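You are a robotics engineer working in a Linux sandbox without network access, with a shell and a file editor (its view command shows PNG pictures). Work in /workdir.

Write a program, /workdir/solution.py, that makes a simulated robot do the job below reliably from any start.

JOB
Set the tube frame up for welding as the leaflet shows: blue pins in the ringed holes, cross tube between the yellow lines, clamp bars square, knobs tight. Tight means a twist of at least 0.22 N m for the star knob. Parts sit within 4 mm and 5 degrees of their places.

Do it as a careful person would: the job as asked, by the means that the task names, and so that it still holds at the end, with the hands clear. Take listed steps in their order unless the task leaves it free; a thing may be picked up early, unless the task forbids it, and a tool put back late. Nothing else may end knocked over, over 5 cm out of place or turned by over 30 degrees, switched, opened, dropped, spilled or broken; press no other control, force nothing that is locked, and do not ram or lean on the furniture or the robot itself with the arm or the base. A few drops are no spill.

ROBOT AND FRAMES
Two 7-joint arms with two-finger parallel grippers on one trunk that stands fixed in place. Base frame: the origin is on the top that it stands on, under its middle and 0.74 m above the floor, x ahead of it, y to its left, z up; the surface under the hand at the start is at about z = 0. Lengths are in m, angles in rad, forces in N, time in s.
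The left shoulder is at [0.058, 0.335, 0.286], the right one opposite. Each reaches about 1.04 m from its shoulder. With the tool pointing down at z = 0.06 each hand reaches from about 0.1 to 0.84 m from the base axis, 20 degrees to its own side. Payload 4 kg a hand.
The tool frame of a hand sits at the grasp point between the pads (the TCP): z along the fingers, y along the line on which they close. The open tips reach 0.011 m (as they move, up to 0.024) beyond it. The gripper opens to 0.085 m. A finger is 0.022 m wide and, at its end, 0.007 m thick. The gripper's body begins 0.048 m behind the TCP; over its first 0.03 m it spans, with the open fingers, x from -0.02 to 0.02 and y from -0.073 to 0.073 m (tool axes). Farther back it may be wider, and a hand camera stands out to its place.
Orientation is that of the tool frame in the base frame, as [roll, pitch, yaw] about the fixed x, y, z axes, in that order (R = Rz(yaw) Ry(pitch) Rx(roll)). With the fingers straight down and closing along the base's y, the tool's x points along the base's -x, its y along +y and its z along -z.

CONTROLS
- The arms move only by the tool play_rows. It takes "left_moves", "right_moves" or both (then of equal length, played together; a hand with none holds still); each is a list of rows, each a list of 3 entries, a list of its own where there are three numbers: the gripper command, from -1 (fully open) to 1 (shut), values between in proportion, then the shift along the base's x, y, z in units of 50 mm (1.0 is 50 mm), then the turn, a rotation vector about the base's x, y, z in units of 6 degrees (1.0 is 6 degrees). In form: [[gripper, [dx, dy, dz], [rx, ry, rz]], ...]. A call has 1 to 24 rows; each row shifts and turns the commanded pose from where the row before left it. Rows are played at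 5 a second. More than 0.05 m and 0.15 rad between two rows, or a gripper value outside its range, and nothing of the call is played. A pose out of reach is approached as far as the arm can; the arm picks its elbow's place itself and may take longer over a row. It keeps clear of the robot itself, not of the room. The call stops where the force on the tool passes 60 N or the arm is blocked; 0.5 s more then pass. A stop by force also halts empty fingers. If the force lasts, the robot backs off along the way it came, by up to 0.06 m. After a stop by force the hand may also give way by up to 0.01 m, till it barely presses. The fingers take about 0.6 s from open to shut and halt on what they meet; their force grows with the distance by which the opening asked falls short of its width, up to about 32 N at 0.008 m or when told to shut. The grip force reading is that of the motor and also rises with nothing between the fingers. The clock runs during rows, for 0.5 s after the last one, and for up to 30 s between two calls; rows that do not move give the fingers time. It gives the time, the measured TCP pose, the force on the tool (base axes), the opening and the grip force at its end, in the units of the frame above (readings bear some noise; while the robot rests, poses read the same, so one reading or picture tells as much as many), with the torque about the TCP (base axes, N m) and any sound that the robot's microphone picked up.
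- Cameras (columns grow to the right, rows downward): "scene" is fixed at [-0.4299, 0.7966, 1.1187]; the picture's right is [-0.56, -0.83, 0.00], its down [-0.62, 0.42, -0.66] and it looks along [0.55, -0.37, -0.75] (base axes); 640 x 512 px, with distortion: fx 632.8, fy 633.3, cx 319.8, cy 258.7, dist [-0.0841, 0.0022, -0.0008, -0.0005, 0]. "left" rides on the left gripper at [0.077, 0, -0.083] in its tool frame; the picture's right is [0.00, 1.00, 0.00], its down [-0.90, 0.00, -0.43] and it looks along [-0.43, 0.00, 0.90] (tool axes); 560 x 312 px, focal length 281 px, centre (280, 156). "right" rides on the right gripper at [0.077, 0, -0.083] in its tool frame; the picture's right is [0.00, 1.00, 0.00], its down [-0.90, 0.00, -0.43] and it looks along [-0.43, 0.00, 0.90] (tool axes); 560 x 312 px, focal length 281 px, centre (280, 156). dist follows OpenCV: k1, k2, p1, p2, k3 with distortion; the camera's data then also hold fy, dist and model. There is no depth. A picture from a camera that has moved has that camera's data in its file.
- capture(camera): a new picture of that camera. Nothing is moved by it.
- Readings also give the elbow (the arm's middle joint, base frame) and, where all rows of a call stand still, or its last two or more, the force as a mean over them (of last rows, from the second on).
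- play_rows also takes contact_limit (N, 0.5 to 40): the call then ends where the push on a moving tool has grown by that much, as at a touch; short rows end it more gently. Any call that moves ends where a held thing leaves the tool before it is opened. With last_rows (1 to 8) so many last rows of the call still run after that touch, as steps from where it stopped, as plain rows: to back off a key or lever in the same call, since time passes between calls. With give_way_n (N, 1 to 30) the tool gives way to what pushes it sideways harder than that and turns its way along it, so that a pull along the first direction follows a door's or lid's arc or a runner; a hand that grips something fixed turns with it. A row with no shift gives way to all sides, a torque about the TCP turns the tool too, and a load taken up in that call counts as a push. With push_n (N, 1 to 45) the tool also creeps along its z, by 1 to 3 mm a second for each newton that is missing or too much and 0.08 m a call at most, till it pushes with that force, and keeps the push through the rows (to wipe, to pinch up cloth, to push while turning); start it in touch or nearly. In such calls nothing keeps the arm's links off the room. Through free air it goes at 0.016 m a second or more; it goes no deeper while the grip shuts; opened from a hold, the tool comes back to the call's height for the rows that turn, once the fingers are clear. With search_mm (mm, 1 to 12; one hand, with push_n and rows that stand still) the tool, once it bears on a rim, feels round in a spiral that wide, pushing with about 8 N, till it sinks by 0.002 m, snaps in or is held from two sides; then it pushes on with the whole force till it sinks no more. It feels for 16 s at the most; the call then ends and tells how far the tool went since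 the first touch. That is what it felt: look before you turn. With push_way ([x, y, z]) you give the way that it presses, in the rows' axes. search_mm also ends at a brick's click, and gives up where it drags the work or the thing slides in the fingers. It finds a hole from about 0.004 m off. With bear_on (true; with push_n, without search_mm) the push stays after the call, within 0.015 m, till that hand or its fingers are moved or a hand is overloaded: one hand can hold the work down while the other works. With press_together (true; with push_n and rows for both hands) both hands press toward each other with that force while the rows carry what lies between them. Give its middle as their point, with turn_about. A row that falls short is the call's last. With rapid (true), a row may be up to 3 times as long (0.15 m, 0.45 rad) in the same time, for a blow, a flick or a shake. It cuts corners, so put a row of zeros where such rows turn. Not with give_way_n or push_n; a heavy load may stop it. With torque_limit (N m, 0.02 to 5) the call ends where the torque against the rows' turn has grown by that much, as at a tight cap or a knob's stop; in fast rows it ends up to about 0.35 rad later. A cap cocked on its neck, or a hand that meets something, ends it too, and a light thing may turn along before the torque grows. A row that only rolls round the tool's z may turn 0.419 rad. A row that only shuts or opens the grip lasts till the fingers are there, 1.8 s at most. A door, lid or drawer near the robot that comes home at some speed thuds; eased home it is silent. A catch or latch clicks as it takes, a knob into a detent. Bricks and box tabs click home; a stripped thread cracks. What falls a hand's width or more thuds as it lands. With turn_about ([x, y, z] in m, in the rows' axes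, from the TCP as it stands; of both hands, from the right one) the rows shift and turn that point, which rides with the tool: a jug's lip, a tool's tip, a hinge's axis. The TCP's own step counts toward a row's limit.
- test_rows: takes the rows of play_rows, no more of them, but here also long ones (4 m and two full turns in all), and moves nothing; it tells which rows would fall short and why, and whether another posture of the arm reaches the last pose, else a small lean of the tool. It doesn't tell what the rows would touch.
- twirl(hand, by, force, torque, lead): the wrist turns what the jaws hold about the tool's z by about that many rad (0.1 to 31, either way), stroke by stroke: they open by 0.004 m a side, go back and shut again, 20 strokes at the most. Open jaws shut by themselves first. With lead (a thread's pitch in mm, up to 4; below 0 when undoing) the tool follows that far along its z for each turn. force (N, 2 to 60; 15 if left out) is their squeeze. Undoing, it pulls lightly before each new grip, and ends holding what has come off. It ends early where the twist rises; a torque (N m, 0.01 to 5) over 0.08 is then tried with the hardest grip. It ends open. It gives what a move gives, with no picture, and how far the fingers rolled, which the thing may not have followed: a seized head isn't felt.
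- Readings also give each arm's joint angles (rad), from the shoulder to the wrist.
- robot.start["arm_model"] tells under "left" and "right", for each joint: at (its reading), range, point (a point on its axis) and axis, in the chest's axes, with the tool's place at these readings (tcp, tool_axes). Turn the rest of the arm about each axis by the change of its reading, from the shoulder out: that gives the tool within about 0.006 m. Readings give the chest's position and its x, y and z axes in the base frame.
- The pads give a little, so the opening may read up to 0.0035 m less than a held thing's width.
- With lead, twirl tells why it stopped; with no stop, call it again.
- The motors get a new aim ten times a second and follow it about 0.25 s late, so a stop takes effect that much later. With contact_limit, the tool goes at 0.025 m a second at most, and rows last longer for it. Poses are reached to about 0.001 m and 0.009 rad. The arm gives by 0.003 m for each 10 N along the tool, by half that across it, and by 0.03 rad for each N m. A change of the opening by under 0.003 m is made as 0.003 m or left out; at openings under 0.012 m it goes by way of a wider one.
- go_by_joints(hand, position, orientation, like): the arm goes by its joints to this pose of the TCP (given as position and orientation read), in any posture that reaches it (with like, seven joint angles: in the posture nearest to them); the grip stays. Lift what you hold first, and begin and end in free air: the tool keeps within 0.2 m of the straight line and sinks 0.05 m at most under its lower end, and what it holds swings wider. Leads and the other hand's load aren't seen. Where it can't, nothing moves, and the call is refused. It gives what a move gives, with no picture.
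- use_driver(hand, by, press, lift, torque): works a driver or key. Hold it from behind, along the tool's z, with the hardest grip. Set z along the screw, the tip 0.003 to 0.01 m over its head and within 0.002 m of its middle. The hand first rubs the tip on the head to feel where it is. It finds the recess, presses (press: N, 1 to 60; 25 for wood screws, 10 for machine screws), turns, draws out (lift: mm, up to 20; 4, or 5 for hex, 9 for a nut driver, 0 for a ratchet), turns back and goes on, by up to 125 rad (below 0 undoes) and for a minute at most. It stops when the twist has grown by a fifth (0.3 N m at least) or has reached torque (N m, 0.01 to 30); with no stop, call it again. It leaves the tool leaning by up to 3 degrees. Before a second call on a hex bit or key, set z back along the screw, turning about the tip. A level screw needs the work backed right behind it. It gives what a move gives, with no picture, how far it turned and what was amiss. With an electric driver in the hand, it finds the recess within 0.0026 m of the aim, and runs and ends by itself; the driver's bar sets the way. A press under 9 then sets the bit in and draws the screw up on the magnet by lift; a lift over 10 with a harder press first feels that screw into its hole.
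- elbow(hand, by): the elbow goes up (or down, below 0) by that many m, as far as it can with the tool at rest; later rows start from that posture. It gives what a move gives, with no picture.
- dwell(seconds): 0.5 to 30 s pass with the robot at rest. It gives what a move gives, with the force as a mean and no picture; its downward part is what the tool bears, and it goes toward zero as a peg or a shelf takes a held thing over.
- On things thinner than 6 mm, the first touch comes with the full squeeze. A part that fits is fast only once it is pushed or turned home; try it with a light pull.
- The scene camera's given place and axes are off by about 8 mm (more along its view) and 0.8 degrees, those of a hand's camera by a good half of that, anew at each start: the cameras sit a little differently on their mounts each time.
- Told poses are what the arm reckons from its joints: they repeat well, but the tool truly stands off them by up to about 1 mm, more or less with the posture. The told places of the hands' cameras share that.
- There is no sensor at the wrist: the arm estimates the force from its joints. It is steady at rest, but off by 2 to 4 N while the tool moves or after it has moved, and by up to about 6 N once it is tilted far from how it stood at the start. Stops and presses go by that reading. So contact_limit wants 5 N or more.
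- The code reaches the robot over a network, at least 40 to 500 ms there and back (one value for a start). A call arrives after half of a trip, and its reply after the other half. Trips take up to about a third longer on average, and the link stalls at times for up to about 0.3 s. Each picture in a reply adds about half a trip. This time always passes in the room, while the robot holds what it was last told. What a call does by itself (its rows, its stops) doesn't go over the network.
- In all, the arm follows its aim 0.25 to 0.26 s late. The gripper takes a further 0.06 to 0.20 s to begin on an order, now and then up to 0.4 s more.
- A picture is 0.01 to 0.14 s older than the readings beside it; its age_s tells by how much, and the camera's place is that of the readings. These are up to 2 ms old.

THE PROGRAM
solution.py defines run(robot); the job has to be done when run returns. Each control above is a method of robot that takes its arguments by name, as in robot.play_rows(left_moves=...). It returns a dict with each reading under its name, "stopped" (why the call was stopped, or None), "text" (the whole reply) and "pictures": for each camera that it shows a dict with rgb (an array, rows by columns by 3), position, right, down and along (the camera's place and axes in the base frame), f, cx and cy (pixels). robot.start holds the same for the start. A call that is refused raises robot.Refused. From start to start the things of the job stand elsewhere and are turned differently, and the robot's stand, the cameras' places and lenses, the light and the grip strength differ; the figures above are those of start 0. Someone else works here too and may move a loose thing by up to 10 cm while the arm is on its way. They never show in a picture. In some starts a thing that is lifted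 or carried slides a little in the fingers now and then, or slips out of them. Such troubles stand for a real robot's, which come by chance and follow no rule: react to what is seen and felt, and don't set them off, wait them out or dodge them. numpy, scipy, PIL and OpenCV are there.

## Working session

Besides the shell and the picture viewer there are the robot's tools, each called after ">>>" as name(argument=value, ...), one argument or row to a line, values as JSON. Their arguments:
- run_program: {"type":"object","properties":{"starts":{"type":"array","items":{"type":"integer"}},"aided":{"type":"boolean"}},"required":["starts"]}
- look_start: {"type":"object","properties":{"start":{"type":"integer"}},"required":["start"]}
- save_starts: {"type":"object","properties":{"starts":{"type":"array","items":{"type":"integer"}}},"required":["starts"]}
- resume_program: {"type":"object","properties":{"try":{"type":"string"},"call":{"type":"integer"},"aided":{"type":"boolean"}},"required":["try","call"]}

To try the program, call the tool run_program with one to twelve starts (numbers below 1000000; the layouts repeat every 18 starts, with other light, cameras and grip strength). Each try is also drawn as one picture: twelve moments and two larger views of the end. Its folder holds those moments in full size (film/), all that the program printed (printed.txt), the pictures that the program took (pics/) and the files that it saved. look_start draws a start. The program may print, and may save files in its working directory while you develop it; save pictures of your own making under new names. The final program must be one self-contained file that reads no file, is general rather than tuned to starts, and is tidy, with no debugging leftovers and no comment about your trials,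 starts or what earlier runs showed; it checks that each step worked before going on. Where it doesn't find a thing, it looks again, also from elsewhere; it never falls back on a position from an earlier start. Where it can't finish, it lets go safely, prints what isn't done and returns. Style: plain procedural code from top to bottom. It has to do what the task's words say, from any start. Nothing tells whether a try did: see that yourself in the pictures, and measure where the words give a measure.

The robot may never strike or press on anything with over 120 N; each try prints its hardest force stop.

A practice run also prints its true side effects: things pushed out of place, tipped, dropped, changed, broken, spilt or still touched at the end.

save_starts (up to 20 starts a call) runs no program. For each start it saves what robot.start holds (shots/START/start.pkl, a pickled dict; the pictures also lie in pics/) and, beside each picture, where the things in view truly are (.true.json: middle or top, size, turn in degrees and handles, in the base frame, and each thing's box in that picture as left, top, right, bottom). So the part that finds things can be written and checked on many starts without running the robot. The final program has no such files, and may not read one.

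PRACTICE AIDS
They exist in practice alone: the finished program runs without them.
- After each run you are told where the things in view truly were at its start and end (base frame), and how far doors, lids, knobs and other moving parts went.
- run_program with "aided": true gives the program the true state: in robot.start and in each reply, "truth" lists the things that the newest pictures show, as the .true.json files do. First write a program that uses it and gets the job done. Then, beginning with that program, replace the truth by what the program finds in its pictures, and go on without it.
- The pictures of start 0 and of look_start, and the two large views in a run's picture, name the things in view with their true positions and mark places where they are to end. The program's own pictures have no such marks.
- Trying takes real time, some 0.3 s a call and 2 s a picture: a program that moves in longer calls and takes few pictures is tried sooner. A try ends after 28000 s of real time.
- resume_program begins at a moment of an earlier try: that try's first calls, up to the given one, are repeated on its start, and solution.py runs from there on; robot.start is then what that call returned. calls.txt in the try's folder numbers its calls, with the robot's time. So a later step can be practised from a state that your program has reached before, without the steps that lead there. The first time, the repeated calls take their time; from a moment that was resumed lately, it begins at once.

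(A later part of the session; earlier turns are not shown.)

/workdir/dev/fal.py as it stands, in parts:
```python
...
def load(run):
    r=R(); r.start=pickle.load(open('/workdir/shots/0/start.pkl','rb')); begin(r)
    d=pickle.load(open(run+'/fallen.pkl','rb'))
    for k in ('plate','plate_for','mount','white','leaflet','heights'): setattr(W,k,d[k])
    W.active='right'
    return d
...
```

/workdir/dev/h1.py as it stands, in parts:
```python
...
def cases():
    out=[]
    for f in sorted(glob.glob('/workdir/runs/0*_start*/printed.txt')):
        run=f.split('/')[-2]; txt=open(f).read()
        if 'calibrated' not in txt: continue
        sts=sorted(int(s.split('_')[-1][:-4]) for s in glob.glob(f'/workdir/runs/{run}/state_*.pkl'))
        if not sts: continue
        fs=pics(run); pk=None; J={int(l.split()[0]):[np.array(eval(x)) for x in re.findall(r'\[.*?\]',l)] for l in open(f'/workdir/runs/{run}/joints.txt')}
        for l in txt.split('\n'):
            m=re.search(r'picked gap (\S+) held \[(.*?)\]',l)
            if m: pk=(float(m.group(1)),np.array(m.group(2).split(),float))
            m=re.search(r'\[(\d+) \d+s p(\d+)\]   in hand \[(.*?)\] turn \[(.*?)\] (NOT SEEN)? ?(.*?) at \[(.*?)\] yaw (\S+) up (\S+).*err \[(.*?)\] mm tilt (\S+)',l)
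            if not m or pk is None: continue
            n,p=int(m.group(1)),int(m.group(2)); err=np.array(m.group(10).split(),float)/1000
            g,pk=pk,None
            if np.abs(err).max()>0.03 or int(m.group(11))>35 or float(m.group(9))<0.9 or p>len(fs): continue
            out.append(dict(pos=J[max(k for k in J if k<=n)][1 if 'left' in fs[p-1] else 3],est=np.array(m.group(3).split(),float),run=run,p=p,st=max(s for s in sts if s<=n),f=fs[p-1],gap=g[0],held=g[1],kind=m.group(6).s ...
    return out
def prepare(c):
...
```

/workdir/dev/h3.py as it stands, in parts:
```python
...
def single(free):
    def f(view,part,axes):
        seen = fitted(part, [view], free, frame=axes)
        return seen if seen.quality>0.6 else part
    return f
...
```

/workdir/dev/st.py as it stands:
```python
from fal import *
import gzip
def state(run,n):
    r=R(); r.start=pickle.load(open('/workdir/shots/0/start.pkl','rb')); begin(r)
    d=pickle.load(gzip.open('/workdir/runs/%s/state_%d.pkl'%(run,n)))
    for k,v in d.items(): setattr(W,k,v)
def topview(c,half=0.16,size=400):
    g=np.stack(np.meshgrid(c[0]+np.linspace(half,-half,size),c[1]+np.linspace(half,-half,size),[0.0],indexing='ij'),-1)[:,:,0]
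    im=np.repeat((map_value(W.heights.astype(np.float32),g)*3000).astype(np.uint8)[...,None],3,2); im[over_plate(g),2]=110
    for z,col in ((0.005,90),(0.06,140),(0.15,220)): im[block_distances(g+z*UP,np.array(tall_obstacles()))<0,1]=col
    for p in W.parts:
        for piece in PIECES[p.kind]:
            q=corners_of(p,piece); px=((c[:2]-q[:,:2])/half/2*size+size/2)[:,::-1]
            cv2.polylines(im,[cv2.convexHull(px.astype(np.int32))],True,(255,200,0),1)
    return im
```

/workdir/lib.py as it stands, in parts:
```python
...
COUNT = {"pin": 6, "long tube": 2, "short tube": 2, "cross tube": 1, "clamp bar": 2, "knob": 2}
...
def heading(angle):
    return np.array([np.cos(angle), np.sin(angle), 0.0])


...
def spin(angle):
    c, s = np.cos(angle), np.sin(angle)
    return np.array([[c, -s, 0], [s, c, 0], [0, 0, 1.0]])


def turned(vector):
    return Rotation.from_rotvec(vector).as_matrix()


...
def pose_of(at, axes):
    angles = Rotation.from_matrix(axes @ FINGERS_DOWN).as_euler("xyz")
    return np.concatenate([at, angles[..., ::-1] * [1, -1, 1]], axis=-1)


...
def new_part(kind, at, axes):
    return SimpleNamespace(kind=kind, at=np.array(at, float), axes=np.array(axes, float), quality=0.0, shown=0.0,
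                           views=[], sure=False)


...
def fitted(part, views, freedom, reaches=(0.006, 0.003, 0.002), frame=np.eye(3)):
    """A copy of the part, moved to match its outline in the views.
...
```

```bash
cd /workdir/dev && cat > h4.py <<'E'
from h1 import *
cs=pickle.load(open('inhand.pkl','rb'))
exec(open('h3.py').read().split('V={')[0].split("rb'))")[1])
def multi(free,zs=(0,),sw=(0,-0.2,0.2),margin=0.3):
    def f(view,part,axes):
        seen = fitted(part, [view], free, frame=axes)
        if seen.quality<0.7:
            guesses = [new_part(part.kind, part.at + axes @ (0, 0, z), turned(swung * axes[:, 1]) @ part.axes) for z, swung in itertools.product(zs, sw)]
            other = max((fitted(guess, [view], free, frame=axes) for guess in guesses), key=quality)
            seen = other if other.quality > max(seen.quality+margin,0.9) else seen
        return seen if seen.quality>0.6 else part
    return f
V={'old':old,
 'c':single((0.0005,0.0005,0.002,0.005,0.05,0.005)),
 'f':single((0.0005,0.0005,0.0015,0.005,0.03,0.005)),
 'g':single((0.0007,0.0005,0.003,0.005,0.08,0.005)),
 'm':multi((0.0005,0.0005,0.002,0.005,0.05,0.005),(0,0.005)),
}
res=[]
for c in cs:
    v,part,A=prepare(c); true=(c['true']-part.at)@A*1000
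    r={'true':true,'case':c}
    for k,f in V.items():
        s=f(v,part,A); r[k]=np.append((s.at-part.at)@A*1000,[np.degrees(Rotation.from_matrix(s.axes@part.axes.T).as_rotvec()@A[:,1]),s.quality])
    res.append(r)
for kind in COUNT:
  for r in res:
    c=r['case']
    if c['kind']==kind and (abs(r['true'][2])>2 or c['tilt']>2 or any(abs(r[k][3])>2.5 or abs(r[k][2])>2.2 for k in V)):
        print(c['run'][:3],c['run'][9:],c['p'],kind,'off %.0f'%(c['held'][0]*1000),'TRUE %.1f %.1f t%d'%(r['true'][0],r['true'][2],c['tilt']),*['| %s %.1f %.1f t%.0f q%.2f'%(k,*r[k][[0,2,3,4]]) for k in V])
E
python3 h4.py
```

```text
020 67 39 pin off -0 TRUE 0.6 -0.1 t0 | old 0.4 0.0 t-0 q0.97 | c -0.1 1.1 t-1 q0.97 | f -0.1 0.9 t-0 q0.97 | g -0.2 1.3 t-3 q0.97 | m -0.1 1.1 t-1 q0.97
020 68 54 pin off -0 TRUE 0.0 -0.3 t0 | old -0.4 0.0 t-0 q0.89 | c -0.1 -0.1 t-2 q0.93 | f -0.2 -0.1 t-1 q0.93 | g -0.1 0.0 t-3 q0.96 | m -0.1 -0.1 t-2 q0.93
020 69 35 pin off -1 TRUE -0.5 7.9 t0 | old 1.0 4.3 t-6 q1.00 | c 0.2 5.0 t-3 q1.00 | f 0.4 3.5 t-0 q0.67 | g 0.1 5.3 t-4 q1.00 | m 0.2 5.0 t-3 q1.00
020 70 36 pin off -0 TRUE 0.5 3.0 t1 | old 1.8 0.0 t-0 q0.63 | c 0.1 3.3 t0 q0.93 | f 0.3 2.9 t0 q0.97 | g -0.0 3.7 t-0 q0.93 | m 0.1 3.3 t0 q0.93
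020 71 82 pin off 1 TRUE -1.2 0.4 t1 | old -2.2 4.5 t8 q0.93 | c 0.0 0.0 t0 q0.00 | f 0.0 0.0 t0 q0.00 | g 0.0 0.0 t0 q0.00 | m 0.0 0.0 t0 q0.00
025 75 40 pin off 0 TRUE -0.1 -0.3 t0 | old -0.3 0.0 t-0 q1.00 | c -0.2 0.3 t-2 q1.00 | f -0.2 0.2 t-1 q1.00 | g -0.3 0.5 t-4 q1.00 | m -0.2 0.3 t-2 q1.00
025 81 35 pin off -0 TRUE 0.6 -0.2 t0 | old 1.4 0.0 t-0 q1.00 | c -0.0 2.0 t-1 q1.00 | f 0.0 1.8 t-0 q1.00 | g -0.1 2.2 t-2 q1.00 | m -0.0 2.0 t-1 q1.00
025 81 45 pin off 0 TRUE 0.3 2.1 t0 | old 0.0 0.0 t-0 q0.00 | c 0.0 0.0 t-0 q0.00 | f 0.0 0.0 t-0 q0.00 | g 0.0 0.0 t-0 q0.00 | m 0.0 0.0 t-0 q0.00
025 81 106 pin off -1 TRUE 2.1 4.4 t0 | old 0.8 4.4 t-2 q1.00 | c 0.3 4.8 t-0 q1.00 | f 0.5 4.2 t0 q1.00 | g 0.2 5.1 t-1 q1.00 | m 0.3 4.8 t-0 q1.00
025 83 44 pin off -0 TRUE -0.4 0.4 t11 | old 1.3 0.0 t-0 q0.62 | c -0.0 1.5 t-1 q0.86 | f 0.0 1.3 t-0 q0.83 | g -0.3 1.8 t-5 q1.00 | m -0.0 1.5 t-1 q0.86
031 90 38 pin off -1 TRUE 0.0 0.0 t1 | old 0.1 0.0 t-0 q0.98 | c -0.1 0.6 t-1 q0.98 | f -0.1 0.5 t-0 q0.98 | g -0.2 0.9 t-3 q0.98 | m -0.1 0.6 t-1 q0.98
035 111 30 pin off 1 TRUE 0.4 -0.2 t0 | old 0.0 0.0 t-0 q0.98 | c -0.2 0.5 t-1 q0.96 | f -0.2 0.4 t-0 q0.96 | g -0.2 0.6 t-3 q0.96 | m -0.2 0.5 t-1 q0.96
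035 112 26 pin off -0 TRUE -0.7 -0.1 t0 | old -0.0 0.0 t-0 q1.00 | c -0.2 0.4 t-1 q1.00 | f -0.2 0.3 t-0 q1.00 | g -0.2 0.5 t-3 q1.00 | m -0.2 0.4 t-1 q1.00
035 116 27 pin off 0 TRUE 0.0 4.0 t0 | old 0.8 3.7 t-2 q1.00 | c 0.3 4.2 t0 q1.00 | f 0.4 3.7 t0 q1.00 | g 0.2 4.5 t-0 q1.00 | m 0.3 4.2 t0 q1.00
035 117 26 pin off 0 TRUE 0.4 -0.1 t0 | old 0.3 0.0 t-0 q1.00 | c -0.1 0.8 t-1 q1.00 | f -0.1 0.7 t-0 q1.00 | g -0.2 1.0 t-3 q1.00 | m -0.1 0.8 t-1 q1.00
035 74 24 pin off 0 TRUE 0.1 0.1 t0 | old 0.1 0.0 t-0 q1.00 | c -0.2 0.5 t-1 q1.00 | f -0.2 0.5 t-0 q1.00 | g -0.2 0.7 t-3 q1.00 | m -0.2 0.5 t-1 q1.00
035 90 34 pin off -0 TRUE 0.1 0.2 t0 | old 0.2 0.0 t-0 q0.97 | c -0.1 0.6 t-1 q1.00 | f -0.1 0.6 t-0 q1.00 | g -0.2 0.9 t-3 q1.00 | m -0.1 0.6 t-1 q1.00
041 101 30 pin off -0 TRUE -0.2 0.2 t1 | old 0.2 0.0 t-0 q1.00 | c -0.1 0.6 t-1 q0.98 | f -0.1 0.5 t-0 q1.00 | g -0.2 0.8 t-3 q0.98 | m -0.1 0.6 t-1 q0.98
041 102 26 pin off 0 TRUE -0.1 0.4 t0 | old 0.4 0.0 t-0 q1.00 | c -0.2 1.4 t-2 q1.00 | f -0.1 1.2 t-1 q1.00 | g -0.3 1.7 t-4 q1.00 | m -0.2 1.4 t-2 q1.00
041 104 29 pin off -0 TRUE -0.6 -0.0 t1 | old -0.7 0.0 t-0 q1.00 | c -0.2 -0.4 t-1 q1.00 | f -0.2 -0.3 t-1 q1.00 | g -0.3 -0.2 t-3 q1.00 | m -0.2 -0.4 t-1 q1.00
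041 104 38 pin off 0 TRUE 0.3 1.4 t0 | old 1.5 0.0 t-0 q0.83 | c 0.1 2.1 t-0 q0.83 | f 0.2 1.9 t-0 q0.83 | g 0.1 2.3 t-0 q0.83 | m 0.1 2.1 t-0 q0.83
041 116 27 pin off 0 TRUE 0.8 2.2 t0 | old 1.4 0.0 t-0 q1.00 | c 0.1 2.0 t-0 q1.00 | f 0.1 1.8 t-0 q1.00 | g -0.0 2.2 t-1 q1.00 | m 0.1 2.0 t-0 q1.00
041 116 36 pin off 0 TRUE 2.4 2.2 t1 | old 1.0 2.9 t-14 q0.90 | c 0.0 0.0 t-0 q0.00 | f 0.0 0.0 t-0 q0.00 | g 0.0 0.0 t-0 q0.00 | m 0.0 0.0 t-0 q0.00
041 90 30 pin off -0 TRUE -0.1 0.5 t0 | old 0.7 0.0 t-0 q0.87 | c -0.1 1.2 t-1 q0.95 | f -0.0 1.1 t-0 q0.95 | g -0.2 1.4 t-3 q0.98 | m -0.1 1.2 t-1 q0.95
025 78 95 long tube off 1 TRUE 0.4 2.3 t0 | old 4.0 0.0 t-0 q0.69 | c 0.0 1.8 t-1 q0.74 | f 0.0 1.0 t-1 q0.72 | g 0.1 2.8 t-0 q0.71 | m 0.0 1.8 t-1 q0.74
031 90 47 long tube off -0 TRUE 0.0 2.7 t0 | old -0.0 0.0 t-0 q0.70 | c -0.0 0.5 t-1 q0.70 | f -0.0 0.5 t-0 q0.79 | g -0.0 0.8 t-1 q0.75 | m -0.0 0.5 t-1 q0.70
041 107 42 long tube off 0 TRUE -0.4 2.7 t0 | old 1.6 0.0 t0 q0.85 | c 0.0 1.5 t-0 q0.81 | f 0.0 0.8 t0 q0.79 | g 0.0 2.4 t0 q0.89 | m 0.0 1.5 t-0 q0.81
025 76 51 short tube off -41 TRUE -0.3 1.1 t0 | old 0.7 6.4 t2 q0.96 | c 0.0 0.0 t0 q0.00 | f 0.0 0.0 t0 q0.00 | g 0.0 0.0 t0 q0.00 | m 0.0 0.0 t0 q0.00
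025 83 134 short tube off -40 TRUE -1.3 -0.2 t0 | old 8.8 6.5 t0 q0.93 | c 0.0 0.5 t-1 q0.65 | f 0.1 0.4 t-1 q0.61 | g 0.0 1.0 t-1 q0.66 | m 0.0 0.5 t-1 q0.65
035 74 69 short tube off -42 TRUE -1.0 2.7 t4 | old -2.1 0.0 t-0 q1.00 | c -0.1 -0.6 t2 q0.94 | f -0.1 -0.5 t1 q0.94 | g -0.1 -0.5 t2 q0.95 | m -0.1 -0.6 t2 q0.94
041 104 55 short tube off -28 TRUE 1.2 2.5 t4 | old -0.8 0.0 t0 q0.63 | c 0.3 4.3 t3 q0.90 | f 0.2 2.1 t2 q0.69 | g 0.3 4.6 t3 q0.88 | m 0.3 4.3 t3 q0.90
025 76 64 cross tube off 20 TRUE -4.7 -16.3 t15 | old 0.0 0.0 t0 q0.00 | c 0.0 0.0 t0 q0.00 | f 0.0 0.0 t0 q0.00 | g 0.0 0.0 t0 q0.00 | m 0.0 0.0 t0 q0.00
035 110 60 cross tube off -19 TRUE -0.7 4.3 t7 | old -0.7 0.0 t0 q1.00 | c -0.3 -1.0 t0 q1.00 | f -0.3 -0.7 t0 q1.00 | g -0.3 -1.2 t-0 q1.00 | m -0.3 -1.0 t0 q1.00
025 74 88 clamp bar off -23 TRUE 1.4 4.1 t8 | old 1.5 4.1 t8 q1.00 | c 0.0 0.0 t0 q0.00 | f 0.0 0.0 t0 q0.00 | g 1.1 4.6 t8 q1.00 | m 1.0 4.7 t8 q1.00
025 76 79 clamp bar off -42 TRUE 21.4 13.2 t29 | old 0.0 0.0 t-0 q0.00 | c 0.0 0.0 t-0 q0.00 | f 0.0 0.0 t-0 q0.00 | g 0.0 0.0 t-0 q0.00 | m 0.0 0.0 t-0 q0.00
025 76 91 clamp bar off 49 TRUE -0.4 4.1 t3 | old 0.5 -0.0 t-0 q1.00 | c 0.2 0.9 t-1 q1.00 | f 0.2 0.6 t-1 q1.00 | g 0.2 1.0 t-1 q1.00 | m 0.2 0.9 t-1 q1.00
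025 77 86 clamp bar off -24 TRUE -1.0 0.5 t0 | old -1.2 0.0 t0 q0.96 | c -0.6 -0.1 t3 q0.98 | f -0.7 -0.1 t2 q1.00 | g -0.7 0.0 t3 q0.98 | m -0.6 -0.1 t3 q0.98
031 110 70 clamp bar off 49 TRUE 0.6 4.9 t6 | old 2.6 0.0 t-0 q0.76 | c 0.6 3.0 t-4 q1.00 | f 0.6 1.8 t-4 q0.90 | g 0.9 3.4 t-5 q1.00 | m 0.6 3.0 t-4 q1.00
031 90 81 clamp bar off 1 TRUE -0.3 2.0 t1 | old -0.2 0.0 t0 q0.71 | c -0.1 2.1 t0 q0.94 | f -0.1 1.8 t0 q0.96 | g -0.1 2.3 t-0 q0.94 | m -0.1 2.1 t0 q0.94
035 115 75 clamp bar off 0 TRUE 1.2 3.1 t2 | old 2.9 1.0 t2 q1.00 | c 0.5 3.5 t2 q0.94 | f 0.6 2.8 t2 q0.96 | g 0.7 3.7 t1 q0.96 | m 0.5 3.5 t2 q0.94
035 74 87 clamp bar off -1 TRUE -0.8 0.4 t5 | old 0.5 -0.0 t-0 q1.00 | c 0.1 0.3 t-0 q1.00 | f 0.1 0.3 t-0 q1.00 | g 0.1 0.3 t-0 q1.00 | m 0.1 0.3 t-0 q1.00
041 103 78 clamp bar off 0 TRUE 0.0 3.2 t0 | old -0.2 0.0 t0 q0.74 | c 0.0 3.2 t0 q1.00 | f 0.0 2.7 t0 q1.00 | g 0.0 3.5 t1 q1.00 | m 0.0 3.2 t0 q1.00
041 107 71 clamp bar off -25 TRUE 0.1 2.6 t4 | old -0.5 0.0 t0 q0.70 | c -0.0 3.2 t3 q0.98 | f -0.2 2.6 t2 q0.96 | g 0.1 3.4 t3 q0.98 | m -0.0 3.2 t3 q0.98
020 72 105 knob off 1 TRUE -0.8 0.2 t0 | old -1.2 0.0 t0 q0.92 | c -0.2 -0.3 t2 q0.79 | f -0.3 -0.2 t2 q0.79 | g -0.3 -0.2 t3 q0.81 | m -0.2 -0.3 t2 q0.79
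025 74 132 knob off -4 TRUE -0.4 0.9 t1 | old -0.3 0.1 t-0 q1.00 | c -0.4 1.2 t2 q1.00 | f -0.4 1.0 t0 q1.00 | g -0.8 1.8 t3 q1.00 | m -0.4 1.2 t2 q1.00
025 76 120 knob off 4 TRUE 2.3 -1.1 t3 | old -0.7 0.1 t0 q0.95 | c -0.4 0.1 t2 q0.96 | f -0.5 0.0 t1 q0.95 | g -0.6 0.3 t3 q0.96 | m -0.4 0.1 t2 q0.96
025 76 137 knob off -3 TRUE -0.0 -3.4 t3 | old -1.2 -0.0 t0 q0.83 | c -0.1 -1.4 t3 q0.78 | f -0.2 -1.5 t1 q0.82 | g -0.1 -1.2 t4 q0.78 | m -0.1 -1.4 t3 q0.78
025 76 141 knob off -0 TRUE -0.3 -2.1 t1 | old -0.9 0.0 t0 q0.91 | c -0.1 -0.6 t1 q0.91 | f -0.2 -0.5 t1 q0.91 | g -0.2 -0.6 t2 q0.91 | m -0.1 -0.6 t1 q0.91
025 77 169 knob off -4 TRUE 2.1 -0.7 t5 | old -0.2 -0.0 t0 q0.94 | c 0.1 -0.4 t1 q0.93 | f 0.1 -0.4 t1 q0.94 | g 0.2 -0.4 t2 q0.92 | m 0.1 -0.4 t1 q0.93
025 80 151 knob off 3 TRUE 0.8 0.0 t0 | old 0.7 1.4 t4 q1.00 | c 0.1 2.5 t4 q0.90 | f 0.0 0.0 t0 q0.00 | g 0.0 2.0 t4 q1.00 | m 0.1 2.5 t4 q0.90
025 80 155 knob off -0 TRUE -0.3 0.4 t0 | old 0.0 0.0 t0 q0.98 | c -0.1 0.6 t2 q1.00 | f -0.0 0.5 t1 q0.98 | g -0.1 0.8 t3 q0.98 | m -0.1 0.6 t2 q1.00
031 110 76 knob off 1 TRUE -1.6 -0.2 t0 | old -1.0 0.0 t0 q0.99 | c -0.2 -0.3 t2 q0.88 | f -0.2 -0.4 t1 q0.93 | g -0.3 -0.1 t3 q0.85 | m -0.2 -0.3 t2 q0.88
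031 90 96 knob off 0 TRUE 0.6 -0.0 t1 | old -0.5 0.0 t0 q0.97 | c -0.1 0.1 t2 q0.96 | f -0.1 0.0 t1 q0.96 | g -0.1 0.2 t3 q0.96 | m -0.1 0.1 t2 q0.96
031 90 99 knob off 0 TRUE -0.6 0.6 t0 | old -0.0 0.0 t0 q0.80 | c -0.2 0.8 t3 q0.83 | f -0.2 0.8 t2 q0.84 | g -0.4 1.1 t4 q0.83 | m -0.2 0.8 t3 q0.83
035 100 80 knob off 0 TRUE -1.1 0.1 t0 | old -0.7 0.0 t0 q0.90 | c -0.2 0.4 t3 q0.90 | f -0.2 0.2 t2 q0.94 | g -0.4 0.5 t4 q0.90 | m -0.2 0.4 t3 q0.90
035 110 76 knob off 0 TRUE 0.8 -0.3 t0 | old 0.4 0.0 t0 q0.85 | c -0.2 1.1 t2 q0.86 | f -0.2 1.1 t1 q0.86 | g -0.4 1.3 t3 q0.85 | m -0.2 1.1 t2 q0.86
035 114 87 knob off -4 TRUE 0.7 0.1 t0 | old -0.1 0.1 t0 q0.95 | c -0.2 1.0 t3 q0.93 | f -0.2 1.0 t2 q0.91 | g -0.4 1.2 t3 q0.93 | m -0.2 1.0 t3 q0.93
035 116 72 knob off 0 TRUE -1.3 -0.1 t0 | old 0.2 0.0 t0 q0.92 | c -0.1 0.7 t2 q0.95 | f -0.2 0.7 t2 q0.93 | g -0.2 0.8 t3 q0.93 | m -0.1 0.7 t2 q0.95
035 117 79 knob off 0 TRUE 0.4 -0.6 t1 | old -1.2 0.0 t0 q0.96 | c -0.3 -0.5 t3 q0.97 | f -0.3 -0.4 t1 q0.96 | g -0.4 -0.3 t3 q0.97 | m -0.3 -0.5 t3 q0.97
035 74 95 knob off -0 TRUE -1.2 0.4 t0 | old 0.2 0.0 t0 q0.90 | c -0.1 0.7 t2 q0.87 | f -0.1 0.7 t1 q0.85 | g -0.2 0.8 t3 q0.87 | m -0.1 0.7 t2 q0.87
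035 90 87 knob off 0 TRUE 0.4 0.1 t0 | old -0.4 0.0 t0 q0.98 | c -0.1 0.3 t2 q0.97 | f -0.1 0.2 t1 q0.96 | g -0.1 0.5 t3 q0.97 | m -0.1 0.3 t2 q0.97
035 90 94 knob off 1 TRUE -1.5 0.2 t1 | old -0.1 0.0 t0 q0.95 | c -0.1 0.8 t3 q0.93 | f -0.1 0.6 t2 q0.91 | g -0.2 0.9 t3 q0.92 | m -0.1 0.8 t3 q0.93
041 103 89 knob off -0 TRUE 1.9 3.4 t1 | old -3.5 7.9 t-2 q0.92 | c 0.1 3.9 t3 q0.87 | f 0.2 3.5 t2 q0.87 | g -0.0 4.1 t4 q0.88 | m 0.1 3.9 t3 q0.87
041 103 108 knob off -1 TRUE 1.5 -0.2 t1 | old -0.5 0.0 t0 q0.96 | c -0.3 0.2 t3 q0.96 | f -0.3 0.3 t2 q0.96 | g -0.4 0.3 t4 q0.96 | m -0.3 0.2 t3 q0.96
041 103 121 knob off -4 TRUE 0.5 0.5 t1 | old -0.4 0.0 t0 q1.00 | c -0.2 0.1 t1 q1.00 | f -0.2 0.0 t1 q1.00 | g -0.3 0.5 t3 q1.00 | m -0.2 0.1 t1 q1.00
041 103 125 knob off -0 TRUE 1.6 -0.2 t1 | old 0.4 0.0 t0 q0.92 | c -0.1 0.9 t2 q0.91 | f -0.1 0.9 t1 q0.91 | g -0.2 1.0 t3 q0.90 | m -0.1 0.9 t2 q0.91
041 104 77 knob off 0 TRUE -1.3 0.2 t1 | old -0.1 0.0 t-0 q0.67 | c -0.0 -0.4 t-1 q0.65 | f -0.0 -0.2 t-0 q0.65 | g -0.0 -2.2 t-5 q0.91 | m -0.0 -0.4 t-1 q0.65
041 105 73 knob off -0 TRUE -1.5 -0.3 t0 | old -0.5 0.0 t0 q0.99 | c -0.2 0.3 t3 q0.91 | f -0.2 0.3 t2 q0.94 | g -0.3 0.4 t3 q0.91 | m -0.2 0.3 t3 q0.91
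041 107 76 knob off -0 TRUE -1.0 -0.0 t0 | old -0.6 0.0 t0 q0.96 | c -0.2 0.2 t2 q0.90 | f -0.2 0.2 t1 q0.91 | g -0.3 0.2 t3 q0.90 | m -0.2 0.2 t2 q0.90
041 107 79 knob off 0 TRUE -1.4 0.2 t0 | old -0.2 0.0 t0 q0.95 | c -0.2 0.4 t2 q0.89 | f -0.2 0.4 t1 q0.90 | g -0.2 0.6 t3 q0.89 | m -0.2 0.4 t2 q0.89
041 90 88 knob off -0 TRUE 1.2 -0.4 t0 | old -0.6 0.0 t0 q0.93 | c -0.1 -0.1 t2 q0.95 | f -0.1 -0.2 t1 q0.93 | g -0.1 -0.0 t3 q0.95 | m -0.1 -0.1 t2 q0.95
041 90 91 knob off -2 TRUE -2.0 -1.1 t1 | old -1.5 0.1 t-0 q0.84 | c -0.5 -0.5 t2 q0.84 | f -0.4 -0.5 t0 q0.84 | g -0.8 -0.1 t4 q0.86 | m -0.5 -0.5 t2 q0.84
041 90 95 knob off 0 TRUE -1.9 0.4 t0 | old -0.2 0.0 t0 q0.85 | c -0.1 1.0 t3 q0.90 | f -0.1 0.8 t2 q0.92 | g -0.2 1.1 t3 q0.89 | m -0.1 1.0 t3 q0.90
```

```bash
cd /workdir/dev && python3 - <<'E'
s=open('h1.py').read()
s=s.replace("mm tilt (\\S+)',l)","mm tilt (\\S+) yaw (\\S+)',l)")
s=s.replace("g,pk=pk,None","g,pk=pk,None\n            if 'knob' in m.group(6): err=err+0.0014*heading(np.radians(float(m.group(12))))")
open('h1.py','w').write(s)
E
python3 h1.py
cat > h5.py <<'E'
from h1 import *
cs=pickle.load(open('inhand.pkl','rb'))
exec(open('h3.py').read().split('V={')[0].split("rb'))")[1])
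def lev(free):
    def f(view,part,axes):
        seen = fitted(part, [view], free, frame=spin(pose_of(part.at,axes)[3]))
        return seen if seen.quality>0.6 else part
    return f
V={'none':none,'old':old}
for x,z,t in ((.7,2,.005),(1,2,.005),(1.5,2,.005),(1,3,.005),(.7,3,.08),(1,3,.08),(1,2,.05),(1.5,3,.08)): V['%g,%g,%g'%(x,z,t)]=lev((x/1000,0.0005,z/1000,0.005,t,0.005))
res=[]
for c in cs:
    v,part,A=prepare(c); true=(c['true']-part.at)@A*1000
    r={'true':true,'case':c}
    for k,f in V.items():
        s=f(v,part,A); r[k]=np.append((s.at-part.at)@A*1000,[np.degrees(Rotation.from_matrix(s.axes@part.axes.T).as_rotvec()@A[:,1]),s.quality])
    res.append(r)
for kind in COUNT:
    R_=[r for r in res if r['case']['kind']==kind and np.abs(r['true']).max()<10]
    print(kind,len(R_))
    for k in V:
        e=np.array([r[k][:3]-r['true'] for r in R_]); t=np.array([r[k][3] for r in R_ if r['case']['tilt']<2])
        print('   %-12s mean'%k,np.round(e.mean(0),1),'sd',np.round(e.std(0),2),'n|x|>2: %d n|z|>2.5: %d'%(np.sum(abs(e[:,0])>2),np.sum(abs(e[:,2])>2.5)),'max',np.round(abs(e).max(0),1),'tilt %.1f sd %.1f max %.1f'%(t.mean(),t.std(),abs(t).max()),'used %.2f'%np.mean([r[k][4]>0.6 for r in R_]))
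E
python3 h5.py
```

```text
564
Counter({'pin': 248, 'long tube': 77, 'short tube': 74, 'knob': 70, 'clamp bar': 59, 'cross tube': 36}) Counter({'035': 178, '041': 153, '025': 127, '020': 75, '031': 31})
pin 248
   none         mean [-0.2 -0.  -0.1] sd [0.63 0.49 0.79] n|x|>2: 3 n|z|>2.5: 4 max [2.4 1.6 7.9] tilt -0.0 sd 0.0 max 0.0 used 0.00
   old          mean [-0.   0.1 -0. ] sd [0.62 0.48 0.59] n|x|>2: 0 n|z|>2.5: 3 max [1.9 1.3 4.1] tilt -0.1 sd 1.1 max 14.2 used 0.80
   0.7,2,0.005  mean [-0.3  0.1  0.3] sd [0.6  0.48 0.63] n|x|>2: 1 n|z|>2.5: 1 max [2.4 1.3 2.7] tilt -0.0 sd 0.0 max 0.0 used 0.79
   1,2,0.005    mean [-0.3  0.1  0.4] sd [0.59 0.48 0.64] n|x|>2: 1 n|z|>2.5: 1 max [2.4 1.3 3.1] tilt -0.0 sd 0.0 max 0.0 used 0.79
   1.5,2,0.005  mean [-0.4  0.1  0.5] sd [0.6  0.48 0.67] n|x|>2: 1 n|z|>2.5: 1 max [2.4 1.3 3.6] tilt -0.0 sd 0.0 max 0.0 used 0.79
   1,3,0.005    mean [-0.4  0.1  0.5] sd [0.61 0.48 0.66] n|x|>2: 1 n|z|>2.5: 1 max [2.4 1.3 2.6] tilt -0.0 sd 0.0 max 0.0 used 0.79
   0.7,3,0.08   mean [-0.2  0.1  0.4] sd [0.61 0.48 0.65] n|x|>2: 1 n|z|>2.5: 0 max [2.4 1.3 2.5] tilt -0.8 sd 0.9 max 3.7 used 0.79
   1,3,0.08     mean [-0.3  0.1  0.5] sd [0.6  0.48 0.67] n|x|>2: 1 n|z|>2.5: 1 max [2.4 1.3 2.6] tilt -0.8 sd 0.9 max 3.2 used 0.79
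   1,2,0.05     mean [-0.3  0.1  0.4] sd [0.59 0.48 0.64] n|x|>2: 1 n|z|>2.5: 1 max [2.4 1.3 3. ] tilt -0.4 sd 0.4 max 2.7 used 0.79
   1.5,3,0.08   mean [-0.4  0.1  0.6] sd [0.61 0.48 0.7 ] n|x|>2: 2 n|z|>2.5: 2 max [2.4 1.3 2.7] tilt -0.7 sd 0.8 max 4.0 used 0.79
long tube 77
   none         mean [-0.1  0.1 -0.1] sd [0.96 0.49 0.73] n|x|>2: 3 n|z|>2.5: 2 max [3.6 1.3 2.7] tilt 0.0 sd 0.0 max 0.0 used 0.00
   old          mean [ 0.1  0.1 -0.1] sd [1.11 0.51 0.73] n|x|>2: 6 n|z|>2.5: 2 max [3.6 1.4 2.7] tilt -0.0 sd 0.0 max 0.3 used 0.97
   0.7,2,0.005  mean [-0.1  0.1  0. ] sd [0.95 0.51 0.58] n|x|>2: 3 n|z|>2.5: 0 max [3.5 1.4 1.9] tilt -0.0 sd 0.1 max 0.4 used 0.97
   1,2,0.005    mean [-0.1  0.1 -0. ] sd [0.96 0.51 0.58] n|x|>2: 3 n|z|>2.5: 0 max [3.5 1.4 1.9] tilt -0.0 sd 0.1 max 0.4 used 0.97
   1.5,2,0.005  mean [-0.1  0.1 -0. ] sd [0.97 0.51 0.6 ] n|x|>2: 4 n|z|>2.5: 0 max [3.5 1.4 1.9] tilt -0.0 sd 0.1 max 0.3 used 0.97
   1,3,0.005    mean [-0.1  0.1  0. ] sd [0.97 0.5  0.66] n|x|>2: 2 n|z|>2.5: 1 max [3.5 1.4 3. ] tilt -0.0 sd 0.1 max 0.4 used 0.97
   0.7,3,0.08   mean [-0.1  0.1  0.1] sd [0.95 0.5  0.65] n|x|>2: 2 n|z|>2.5: 0 max [3.5 1.4 2. ] tilt -0.0 sd 0.6 max 1.3 used 0.99
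   1,3,0.08     mean [-0.1  0.1  0.1] sd [0.95 0.5  0.65] n|x|>2: 2 n|z|>2.5: 0 max [3.5 1.4 2. ] tilt -0.0 sd 0.6 max 1.4 used 0.99
   1,2,0.05     mean [-0.1  0.1  0. ] sd [0.95 0.5  0.6 ] n|x|>2: 3 n|z|>2.5: 0 max [3.5 1.4 2.2] tilt -0.1 sd 0.5 max 1.4 used 0.99
   1.5,3,0.08   mean [-0.1  0.1  0.1] sd [0.95 0.5  0.64] n|x|>2: 2 n|z|>2.5: 0 max [3.5 1.4 1.9] tilt -0.0 sd 0.6 max 1.4 used 0.99
short tube 74
   none         mean [ 0.3  0.  -0.1] sd [0.6  0.44 0.65] n|x|>2: 0 n|z|>2.5: 2 max [1.5 1.1 2.7] tilt 0.0 sd 0.0 max 0.0 used 0.00
   old          mean [0.8 0.1 0.1] sd [1.44 0.44 1.18] n|x|>2: 7 n|z|>2.5: 4 max [10.   1.1  6.7] tilt 0.0 sd 0.3 max 2.1 used 0.81
   0.7,2,0.005  mean [0.4 0.1 0.3] sd [0.64 0.46 1.15] n|x|>2: 0 n|z|>2.5: 4 max [1.9 1.1 4.1] tilt -0.0 sd 0.0 max 0.2 used 0.82
   1,2,0.005    mean [0.5 0.1 0.2] sd [0.66 0.45 0.99] n|x|>2: 1 n|z|>2.5: 2 max [2.  1.1 3.9] tilt -0.0 sd 0.0 max 0.2 used 0.78
   1.5,2,0.005  mean [0.6 0.1 0.1] sd [0.72 0.45 0.91] n|x|>2: 1 n|z|>2.5: 2 max [2.2 1.1 3.7] tilt -0.0 sd 0.0 max 0.2 used 0.81
   1,3,0.005    mean [0.4 0.1 0.4] sd [0.66 0.45 1.23] n|x|>2: 0 n|z|>2.5: 4 max [1.9 1.1 4.9] tilt -0.0 sd 0.0 max 0.2 used 0.81
   0.7,3,0.08   mean [0.4 0.1 0.4] sd [0.6  0.45 0.95] n|x|>2: 0 n|z|>2.5: 3 max [1.9 1.1 3.2] tilt -0.3 sd 0.7 max 1.7 used 0.82
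   1,3,0.08     mean [0.4 0.1 0.4] sd [0.6  0.44 0.93] n|x|>2: 0 n|z|>2.5: 2 max [2.  1.1 3.2] tilt -0.3 sd 0.7 max 1.7 used 0.84
   1,2,0.05     mean [0.4 0.1 0.2] sd [0.57 0.45 0.72] n|x|>2: 0 n|z|>2.5: 1 max [1.7 1.1 3.2] tilt -0.4 sd 0.5 max 1.3 used 0.85
   1.5,3,0.08   mean [0.5 0.1 0.4] sd [0.6  0.44 0.91] n|x|>2: 0 n|z|>2.5: 2 max [2.  1.1 3.2] tilt -0.3 sd 0.7 max 1.7 used 0.84
cross tube 35
   none         mean [ 0.1  0.1 -0.1] sd [0.72 0.39 0.82] n|x|>2: 1 n|z|>2.5: 1 max [2.  0.9 4.3] tilt -0.0 sd 0.0 max 0.0 used 0.00
   old          mean [ 0.2  0.1 -0.1] sd [1.18 0.36 0.86] n|x|>2: 1 n|z|>2.5: 1 max [6.  0.9 4.3] tilt -0.1 sd 0.1 max 0.3 used 0.97
   0.7,2,0.005  mean [ 0.3  0.1 -0.1] sd [0.52 0.37 0.95] n|x|>2: 0 n|z|>2.5: 1 max [1.3 0.9 3.9] tilt -0.1 sd 0.1 max 0.2 used 0.94
   1,2,0.005    mean [ 0.4  0.1 -0.1] sd [0.52 0.38 0.94] n|x|>2: 0 n|z|>2.5: 1 max [1.2 0.9 4.2] tilt -0.0 sd 0.1 max 0.2 used 0.94
   1.5,2,0.005  mean [ 0.4  0.1 -0.2] sd [0.53 0.38 0.95] n|x|>2: 0 n|z|>2.5: 1 max [1.2 0.9 4.3] tilt -0.0 sd 0.0 max 0.1 used 0.94
   1,3,0.005    mean [ 0.4  0.1 -0.1] sd [0.54 0.37 1.06] n|x|>2: 0 n|z|>2.5: 1 max [1.2 0.9 3.7] tilt -0.0 sd 0.1 max 0.2 used 0.97
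   0.7,3,0.08   mean [0.2 0.1 0.5] sd [0.64 0.36 1.19] n|x|>2: 0 n|z|>2.5: 2 max [1.5 1.  3.6] tilt -0.2 sd 0.9 max 2.7 used 0.94
   1,3,0.08     mean [0.3 0.2 0.6] sd [0.62 0.36 1.19] n|x|>2: 0 n|z|>2.5: 2 max [1.6 1.  3.7] tilt -0.2 sd 0.9 max 2.7 used 0.97
   1,2,0.05     mean [0.2 0.1 0.1] sd [0.54 0.36 0.93] n|x|>2: 0 n|z|>2.5: 1 max [1.3 0.9 4.1] tilt -0.3 sd 0.5 max 1.2 used 0.97
   1.5,3,0.08   mean [0.3 0.1 0.5] sd [0.59 0.36 1.16] n|x|>2: 0 n|z|>2.5: 2 max [1.6 1.  3.9] tilt -0.2 sd 0.9 max 2.8 used 0.94
clamp bar 58
   none         mean [ 0.1 -0.  -0.4] sd [0.58 0.41 1.21] n|x|>2: 0 n|z|>2.5: 6 max [1.4 1.  4.9] tilt -0.0 sd 0.0 max 0.0 used 0.00
   old          mean [ 0.   0.1 -0.3] sd [0.61 0.38 1.06] n|x|>2: 1 n|z|>2.5: 4 max [2.  0.9 4.9] tilt 0.0 sd 0.1 max 0.2 used 1.00
   0.7,2,0.005  mean [ 0.1  0.1 -0.4] sd [0.52 0.38 0.86] n|x|>2: 0 n|z|>2.5: 2 max [1.4 0.9 4.1] tilt 0.0 sd 0.1 max 0.2 used 0.98
   1,2,0.005    mean [ 0.1  0.1 -0.4] sd [0.54 0.38 0.91] n|x|>2: 0 n|z|>2.5: 3 max [1.4 0.9 4.3] tilt 0.0 sd 0.1 max 0.2 used 0.98
   1.5,2,0.005  mean [ 0.1  0.1 -0.5] sd [0.57 0.38 0.97] n|x|>2: 0 n|z|>2.5: 3 max [1.4 0.9 4.5] tilt 0.0 sd 0.1 max 0.2 used 0.98
   1,3,0.005    mean [ 0.1  0.1 -0.4] sd [0.54 0.38 0.91] n|x|>2: 0 n|z|>2.5: 2 max [1.4 0.9 4.3] tilt 0.0 sd 0.1 max 0.2 used 0.98
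   0.7,3,0.08   mean [ 0.1  0.1 -0.3] sd [0.47 0.38 0.61] n|x|>2: 0 n|z|>2.5: 1 max [1.3 0.9 3.1] tilt 0.3 sd 0.6 max 2.7 used 1.00
   1,3,0.08     mean [ 0.2  0.1 -0.4] sd [0.47 0.38 0.66] n|x|>2: 0 n|z|>2.5: 1 max [1.3 0.9 3.2] tilt 0.3 sd 0.5 max 2.2 used 1.00
   1,2,0.05     mean [ 0.1  0.1 -0.4] sd [0.52 0.38 0.83] n|x|>2: 0 n|z|>2.5: 3 max [1.4 0.9 4.1] tilt 0.2 sd 0.4 max 1.5 used 0.98
   1.5,3,0.08   mean [ 0.2  0.1 -0.5] sd [0.49 0.38 0.73] n|x|>2: 0 n|z|>2.5: 2 max [1.3 0.9 3.3] tilt 0.3 sd 0.5 max 1.7 used 1.00
knob 70
   none         mean [-0.1 -0.   0.1] sd [0.59 0.49 0.77] n|x|>2: 0 n|z|>2.5: 2 max [1.7 1.5 3.4] tilt 0.0 sd 0.0 max 0.0 used 0.00
   old          mean [-0.  -0.   0.3] sd [0.86 0.49 0.81] n|x|>2: 1 n|z|>2.5: 2 max [4.5 1.4 4.5] tilt 0.1 sd 0.6 max 4.2 used 1.00
   0.7,2,0.005  mean [-0.4  0.   0.8] sd [0.62 0.48 0.78] n|x|>2: 2 n|z|>2.5: 1 max [2.1 1.5 2.5] tilt 0.0 sd 0.0 max 0.1 used 0.99
   1,2,0.005    mean [-0.6 -0.   1. ] sd [0.62 0.49 0.78] n|x|>2: 3 n|z|>2.5: 2 max [2.3 1.5 2.7] tilt 0.0 sd 0.0 max 0.1 used 0.99
   1.5,2,0.005  mean [-0.9 -0.   1.3] sd [0.66 0.48 0.8 ] n|x|>2: 4 n|z|>2.5: 3 max [2.4 1.5 2.9] tilt 0.0 sd 0.0 max 0.1 used 0.99
   1,3,0.005    mean [-0.7 -0.   1.2] sd [0.66 0.48 0.83] n|x|>2: 4 n|z|>2.5: 3 max [2.3 1.5 2.9] tilt 0.0 sd 0.0 max 0.1 used 0.99
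   0.7,3,0.08   mean [-0.3  0.   0.9] sd [0.66 0.48 0.82] n|x|>2: 1 n|z|>2.5: 1 max [2.1 1.5 2.8] tilt 1.9 sd 1.4 max 5.0 used 1.00
   1,3,0.08     mean [-0.5  0.   1.1] sd [0.67 0.48 0.83] n|x|>2: 2 n|z|>2.5: 3 max [2.4 1.5 3. ] tilt 1.7 sd 1.4 max 5.0 used 1.00
   1,2,0.05     mean [-0.4  0.   1. ] sd [0.65 0.48 0.69] n|x|>2: 2 n|z|>2.5: 1 max [2.1 1.5 2.6] tilt 1.4 sd 0.9 max 3.2 used 1.00
   1.5,3,0.08   mean [-0.7  0.   1.3] sd [0.69 0.48 0.85] n|x|>2: 4 n|z|>2.5: 3 max [2.5 1.5 3.1] tilt 1.5 sd 1.3 max 5.1 used 1.00
```

```bash
cd /workdir/dev && python3 - <<'E'
s=open('h5.py').read()
a=s.index('def lev'); b=s.index('res=[]')
s=s[:a]+'''def lev(x,z,k,cap):
    def f(view,part,axes):
        over=np.linalg.norm((part.at-c['pos'])[:2])
        seen = fitted(part, [view], (x/1000,0.0005,z/1000,0.005,min(cap,0.005+k*over),0.005), frame=spin(pose_of(part.at,axes)[3]))
        return seen if seen.quality>0.6 else part
    return f
V={'none':none}
for a in ((.5,2,2,1),(.5,2,3,1),(.5,2,3,.08),(.5,2.5,3,.08),(.5,2,4,.1),(.4,2,3,.08)): V[str(a)]=lev(*a)
'''+s[b:]
open('h6.py','w').write(s.replace('%-12s','%-20s'))
E
python3 h6.py
```

```text
pin 248
   none                 mean [-0.2 -0.  -0.1] sd [0.63 0.49 0.79] n|x|>2: 3 n|z|>2.5: 4 max [2.4 1.6 7.9] tilt -0.0 sd 0.0 max 0.0 used 0.00
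   (0.5, 2, 2, 1)       mean [-0.2  0.1  0.3] sd [0.61 0.48 0.63] n|x|>2: 1 n|z|>2.5: 0 max [2.4 1.3 2.2] tilt -0.0 sd 0.1 max 1.0 used 0.79
   (0.5, 2, 3, 1)       mean [-0.2  0.1  0.3] sd [0.61 0.48 0.63] n|x|>2: 1 n|z|>2.5: 0 max [2.4 1.3 2.2] tilt -0.0 sd 0.2 max 1.6 used 0.79
   (0.5, 2, 3, 0.08)    mean [-0.2  0.1  0.3] sd [0.61 0.48 0.63] n|x|>2: 1 n|z|>2.5: 0 max [2.4 1.3 2.2] tilt -0.0 sd 0.2 max 1.6 used 0.79
   (0.5, 2.5, 3, 0.08)  mean [-0.2  0.1  0.3] sd [0.62 0.48 0.65] n|x|>2: 2 n|z|>2.5: 0 max [2.4 1.3 2.2] tilt -0.0 sd 0.2 max 1.6 used 0.79
   (0.5, 2, 4, 0.1)     mean [-0.2  0.1  0.3] sd [0.61 0.48 0.64] n|x|>2: 1 n|z|>2.5: 0 max [2.4 1.3 2.2] tilt -0.0 sd 0.2 max 2.0 used 0.79
   (0.4, 2, 3, 0.08)    mean [-0.2  0.1  0.3] sd [0.62 0.48 0.64] n|x|>2: 2 n|z|>2.5: 0 max [2.4 1.3 2.2] tilt -0.0 sd 0.2 max 1.6 used 0.79
long tube 77
   none                 mean [-0.1  0.1 -0.1] sd [0.96 0.49 0.73] n|x|>2: 3 n|z|>2.5: 2 max [3.6 1.3 2.7] tilt 0.0 sd 0.0 max 0.0 used 0.00
   (0.5, 2, 2, 1)       mean [-0.1  0.1  0. ] sd [0.95 0.5  0.57] n|x|>2: 3 n|z|>2.5: 0 max [3.5 1.4 1.9] tilt -0.1 sd 0.4 max 2.5 used 0.97
   (0.5, 2, 3, 1)       mean [-0.1  0.1  0. ] sd [0.95 0.5  0.57] n|x|>2: 3 n|z|>2.5: 0 max [3.5 1.4 1.9] tilt -0.1 sd 0.5 max 2.6 used 0.97
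   (0.5, 2, 3, 0.08)    mean [-0.1  0.1  0. ] sd [0.95 0.5  0.57] n|x|>2: 3 n|z|>2.5: 0 max [3.5 1.4 1.9] tilt -0.1 sd 0.4 max 1.9 used 0.97
   (0.5, 2.5, 3, 0.08)  mean [-0.1  0.1  0. ] sd [0.95 0.5  0.57] n|x|>2: 2 n|z|>2.5: 0 max [3.5 1.4 1.8] tilt -0.1 sd 0.4 max 1.8 used 0.97
   (0.5, 2, 4, 0.1)     mean [-0.1  0.1  0. ] sd [0.95 0.5  0.57] n|x|>2: 3 n|z|>2.5: 0 max [3.5 1.4 1.9] tilt -0.1 sd 0.4 max 2.0 used 0.97
   (0.4, 2, 3, 0.08)    mean [-0.1  0.1  0. ] sd [0.95 0.5  0.57] n|x|>2: 3 n|z|>2.5: 0 max [3.5 1.4 1.9] tilt -0.1 sd 0.4 max 2.1 used 0.97
short tube 74
   none                 mean [ 0.3  0.  -0.1] sd [0.6  0.44 0.65] n|x|>2: 0 n|z|>2.5: 2 max [1.5 1.1 2.7] tilt 0.0 sd 0.0 max 0.0 used 0.00
   (0.5, 2, 2, 1)       mean [0.4 0.1 0.2] sd [0.57 0.44 0.72] n|x|>2: 0 n|z|>2.5: 1 max [1.7 1.1 2.9] tilt -0.5 sd 0.7 max 1.7 used 0.82
   (0.5, 2, 3, 1)       mean [0.4 0.1 0.1] sd [0.57 0.44 0.71] n|x|>2: 0 n|z|>2.5: 1 max [1.7 1.1 2.8] tilt -0.5 sd 0.7 max 1.8 used 0.82
   (0.5, 2, 3, 0.08)    mean [0.4 0.1 0.2] sd [0.57 0.44 0.72] n|x|>2: 0 n|z|>2.5: 1 max [1.7 1.1 3. ] tilt -0.5 sd 0.7 max 1.6 used 0.82
   (0.5, 2.5, 3, 0.08)  mean [0.4 0.1 0.3] sd [0.58 0.45 0.81] n|x|>2: 0 n|z|>2.5: 1 max [1.8 1.1 3.1] tilt -0.4 sd 0.7 max 1.6 used 0.84
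   (0.5, 2, 4, 0.1)     mean [0.4 0.1 0.1] sd [0.57 0.44 0.69] n|x|>2: 0 n|z|>2.5: 1 max [1.7 1.1 2.9] tilt -0.5 sd 0.7 max 1.7 used 0.82
   (0.4, 2, 3, 0.08)    mean [0.4 0.1 0.2] sd [0.57 0.44 0.71] n|x|>2: 0 n|z|>2.5: 1 max [1.7 1.1 3. ] tilt -0.5 sd 0.7 max 1.7 used 0.84
cross tube 35
   none                 mean [ 0.1  0.1 -0.1] sd [0.72 0.39 0.82] n|x|>2: 1 n|z|>2.5: 1 max [2.  0.9 4.3] tilt -0.0 sd 0.0 max 0.0 used 0.00
   (0.5, 2, 2, 1)       mean [0.2 0.1 0.2] sd [0.54 0.36 0.98] n|x|>2: 0 n|z|>2.5: 1 max [1.5 0.9 3.7] tilt -0.2 sd 0.3 max 0.7 used 0.97
   (0.5, 2, 3, 1)       mean [0.2 0.1 0.2] sd [0.54 0.35 0.98] n|x|>2: 0 n|z|>2.5: 1 max [1.5 0.9 3.7] tilt -0.3 sd 0.3 max 0.8 used 0.97
   (0.5, 2, 3, 0.08)    mean [0.2 0.1 0.2] sd [0.54 0.35 0.98] n|x|>2: 0 n|z|>2.5: 1 max [1.5 0.9 3.7] tilt -0.3 sd 0.3 max 0.8 used 0.97
   (0.5, 2.5, 3, 0.08)  mean [0.2 0.1 0.2] sd [0.54 0.35 1.05] n|x|>2: 0 n|z|>2.5: 1 max [1.5 0.8 3.3] tilt -0.3 sd 0.3 max 0.9 used 0.97
   (0.5, 2, 4, 0.1)     mean [0.2 0.1 0.2] sd [0.55 0.35 0.99] n|x|>2: 0 n|z|>2.5: 1 max [1.5 0.9 3.7] tilt -0.3 sd 0.3 max 0.9 used 0.97
   (0.4, 2, 3, 0.08)    mean [0.2 0.1 0.2] sd [0.55 0.35 1.02] n|x|>2: 0 n|z|>2.5: 1 max [1.5 0.9 3.5] tilt -0.3 sd 0.3 max 0.9 used 0.97
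clamp bar 58
   none                 mean [ 0.1 -0.  -0.4] sd [0.58 0.41 1.21] n|x|>2: 0 n|z|>2.5: 6 max [1.4 1.  4.9] tilt -0.0 sd 0.0 max 0.0 used 0.00
   (0.5, 2, 2, 1)       mean [ 0.1  0.1 -0.3] sd [0.47 0.38 0.59] n|x|>2: 0 n|z|>2.5: 1 max [1.3 0.9 3.2] tilt 0.1 sd 0.5 max 2.9 used 1.00
   (0.5, 2, 3, 1)       mean [ 0.1  0.1 -0.3] sd [0.47 0.38 0.59] n|x|>2: 0 n|z|>2.5: 1 max [1.3 0.9 3.2] tilt 0.1 sd 0.5 max 3.3 used 1.00
   (0.5, 2, 3, 0.08)    mean [ 0.1  0.1 -0.3] sd [0.47 0.38 0.59] n|x|>2: 0 n|z|>2.5: 1 max [1.3 0.9 3.2] tilt 0.1 sd 0.5 max 3.3 used 1.00
   (0.5, 2.5, 3, 0.08)  mean [ 0.1  0.1 -0.3] sd [0.47 0.38 0.58] n|x|>2: 0 n|z|>2.5: 1 max [1.3 0.9 3.1] tilt 0.1 sd 0.5 max 3.3 used 1.00
   (0.5, 2, 4, 0.1)     mean [ 0.1  0.1 -0.3] sd [0.47 0.38 0.59] n|x|>2: 0 n|z|>2.5: 1 max [1.3 0.9 3.2] tilt 0.2 sd 0.6 max 3.6 used 1.00
   (0.4, 2, 3, 0.08)    mean [ 0.1  0.1 -0.3] sd [0.48 0.38 0.58] n|x|>2: 0 n|z|>2.5: 1 max [1.3 0.9 3.2] tilt 0.2 sd 0.6 max 3.8 used 1.00
knob 70
   none                 mean [-0.1 -0.   0.1] sd [0.59 0.49 0.77] n|x|>2: 0 n|z|>2.5: 2 max [1.7 1.5 3.4] tilt 0.0 sd 0.0 max 0.0 used 0.00
   (0.5, 2, 2, 1)       mean [-0.3 -0.   0.7] sd [0.61 0.48 0.78] n|x|>2: 0 n|z|>2.5: 0 max [1.9 1.5 2.4] tilt 0.1 sd 0.1 max 0.7 used 0.99
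   (0.5, 2, 3, 1)       mean [-0.3  0.   0.7] sd [0.65 0.48 0.75] n|x|>2: 0 n|z|>2.5: 0 max [1.9 1.5 2.5] tilt 0.2 sd 0.4 max 2.7 used 1.00
   (0.5, 2, 3, 0.08)    mean [-0.3  0.   0.7] sd [0.65 0.48 0.75] n|x|>2: 0 n|z|>2.5: 0 max [1.9 1.5 2.5] tilt 0.2 sd 0.4 max 2.7 used 1.00
   (0.5, 2.5, 3, 0.08)  mean [-0.3 -0.   0.8] sd [0.66 0.48 0.77] n|x|>2: 0 n|z|>2.5: 1 max [1.9 1.5 2.5] tilt 0.2 sd 0.4 max 2.8 used 1.00
   (0.5, 2, 4, 0.1)     mean [-0.3  0.   0.7] sd [0.62 0.48 0.76] n|x|>2: 0 n|z|>2.5: 1 max [1.9 1.5 2.5] tilt 0.2 sd 0.4 max 2.1 used 1.00
   (0.4, 2, 3, 0.08)    mean [-0.2 -0.   0.7] sd [0.65 0.48 0.76] n|x|>2: 0 n|z|>2.5: 1 max [1.8 1.5 2.7] tilt 0.2 sd 0.4 max 2.7 used 1.00
```

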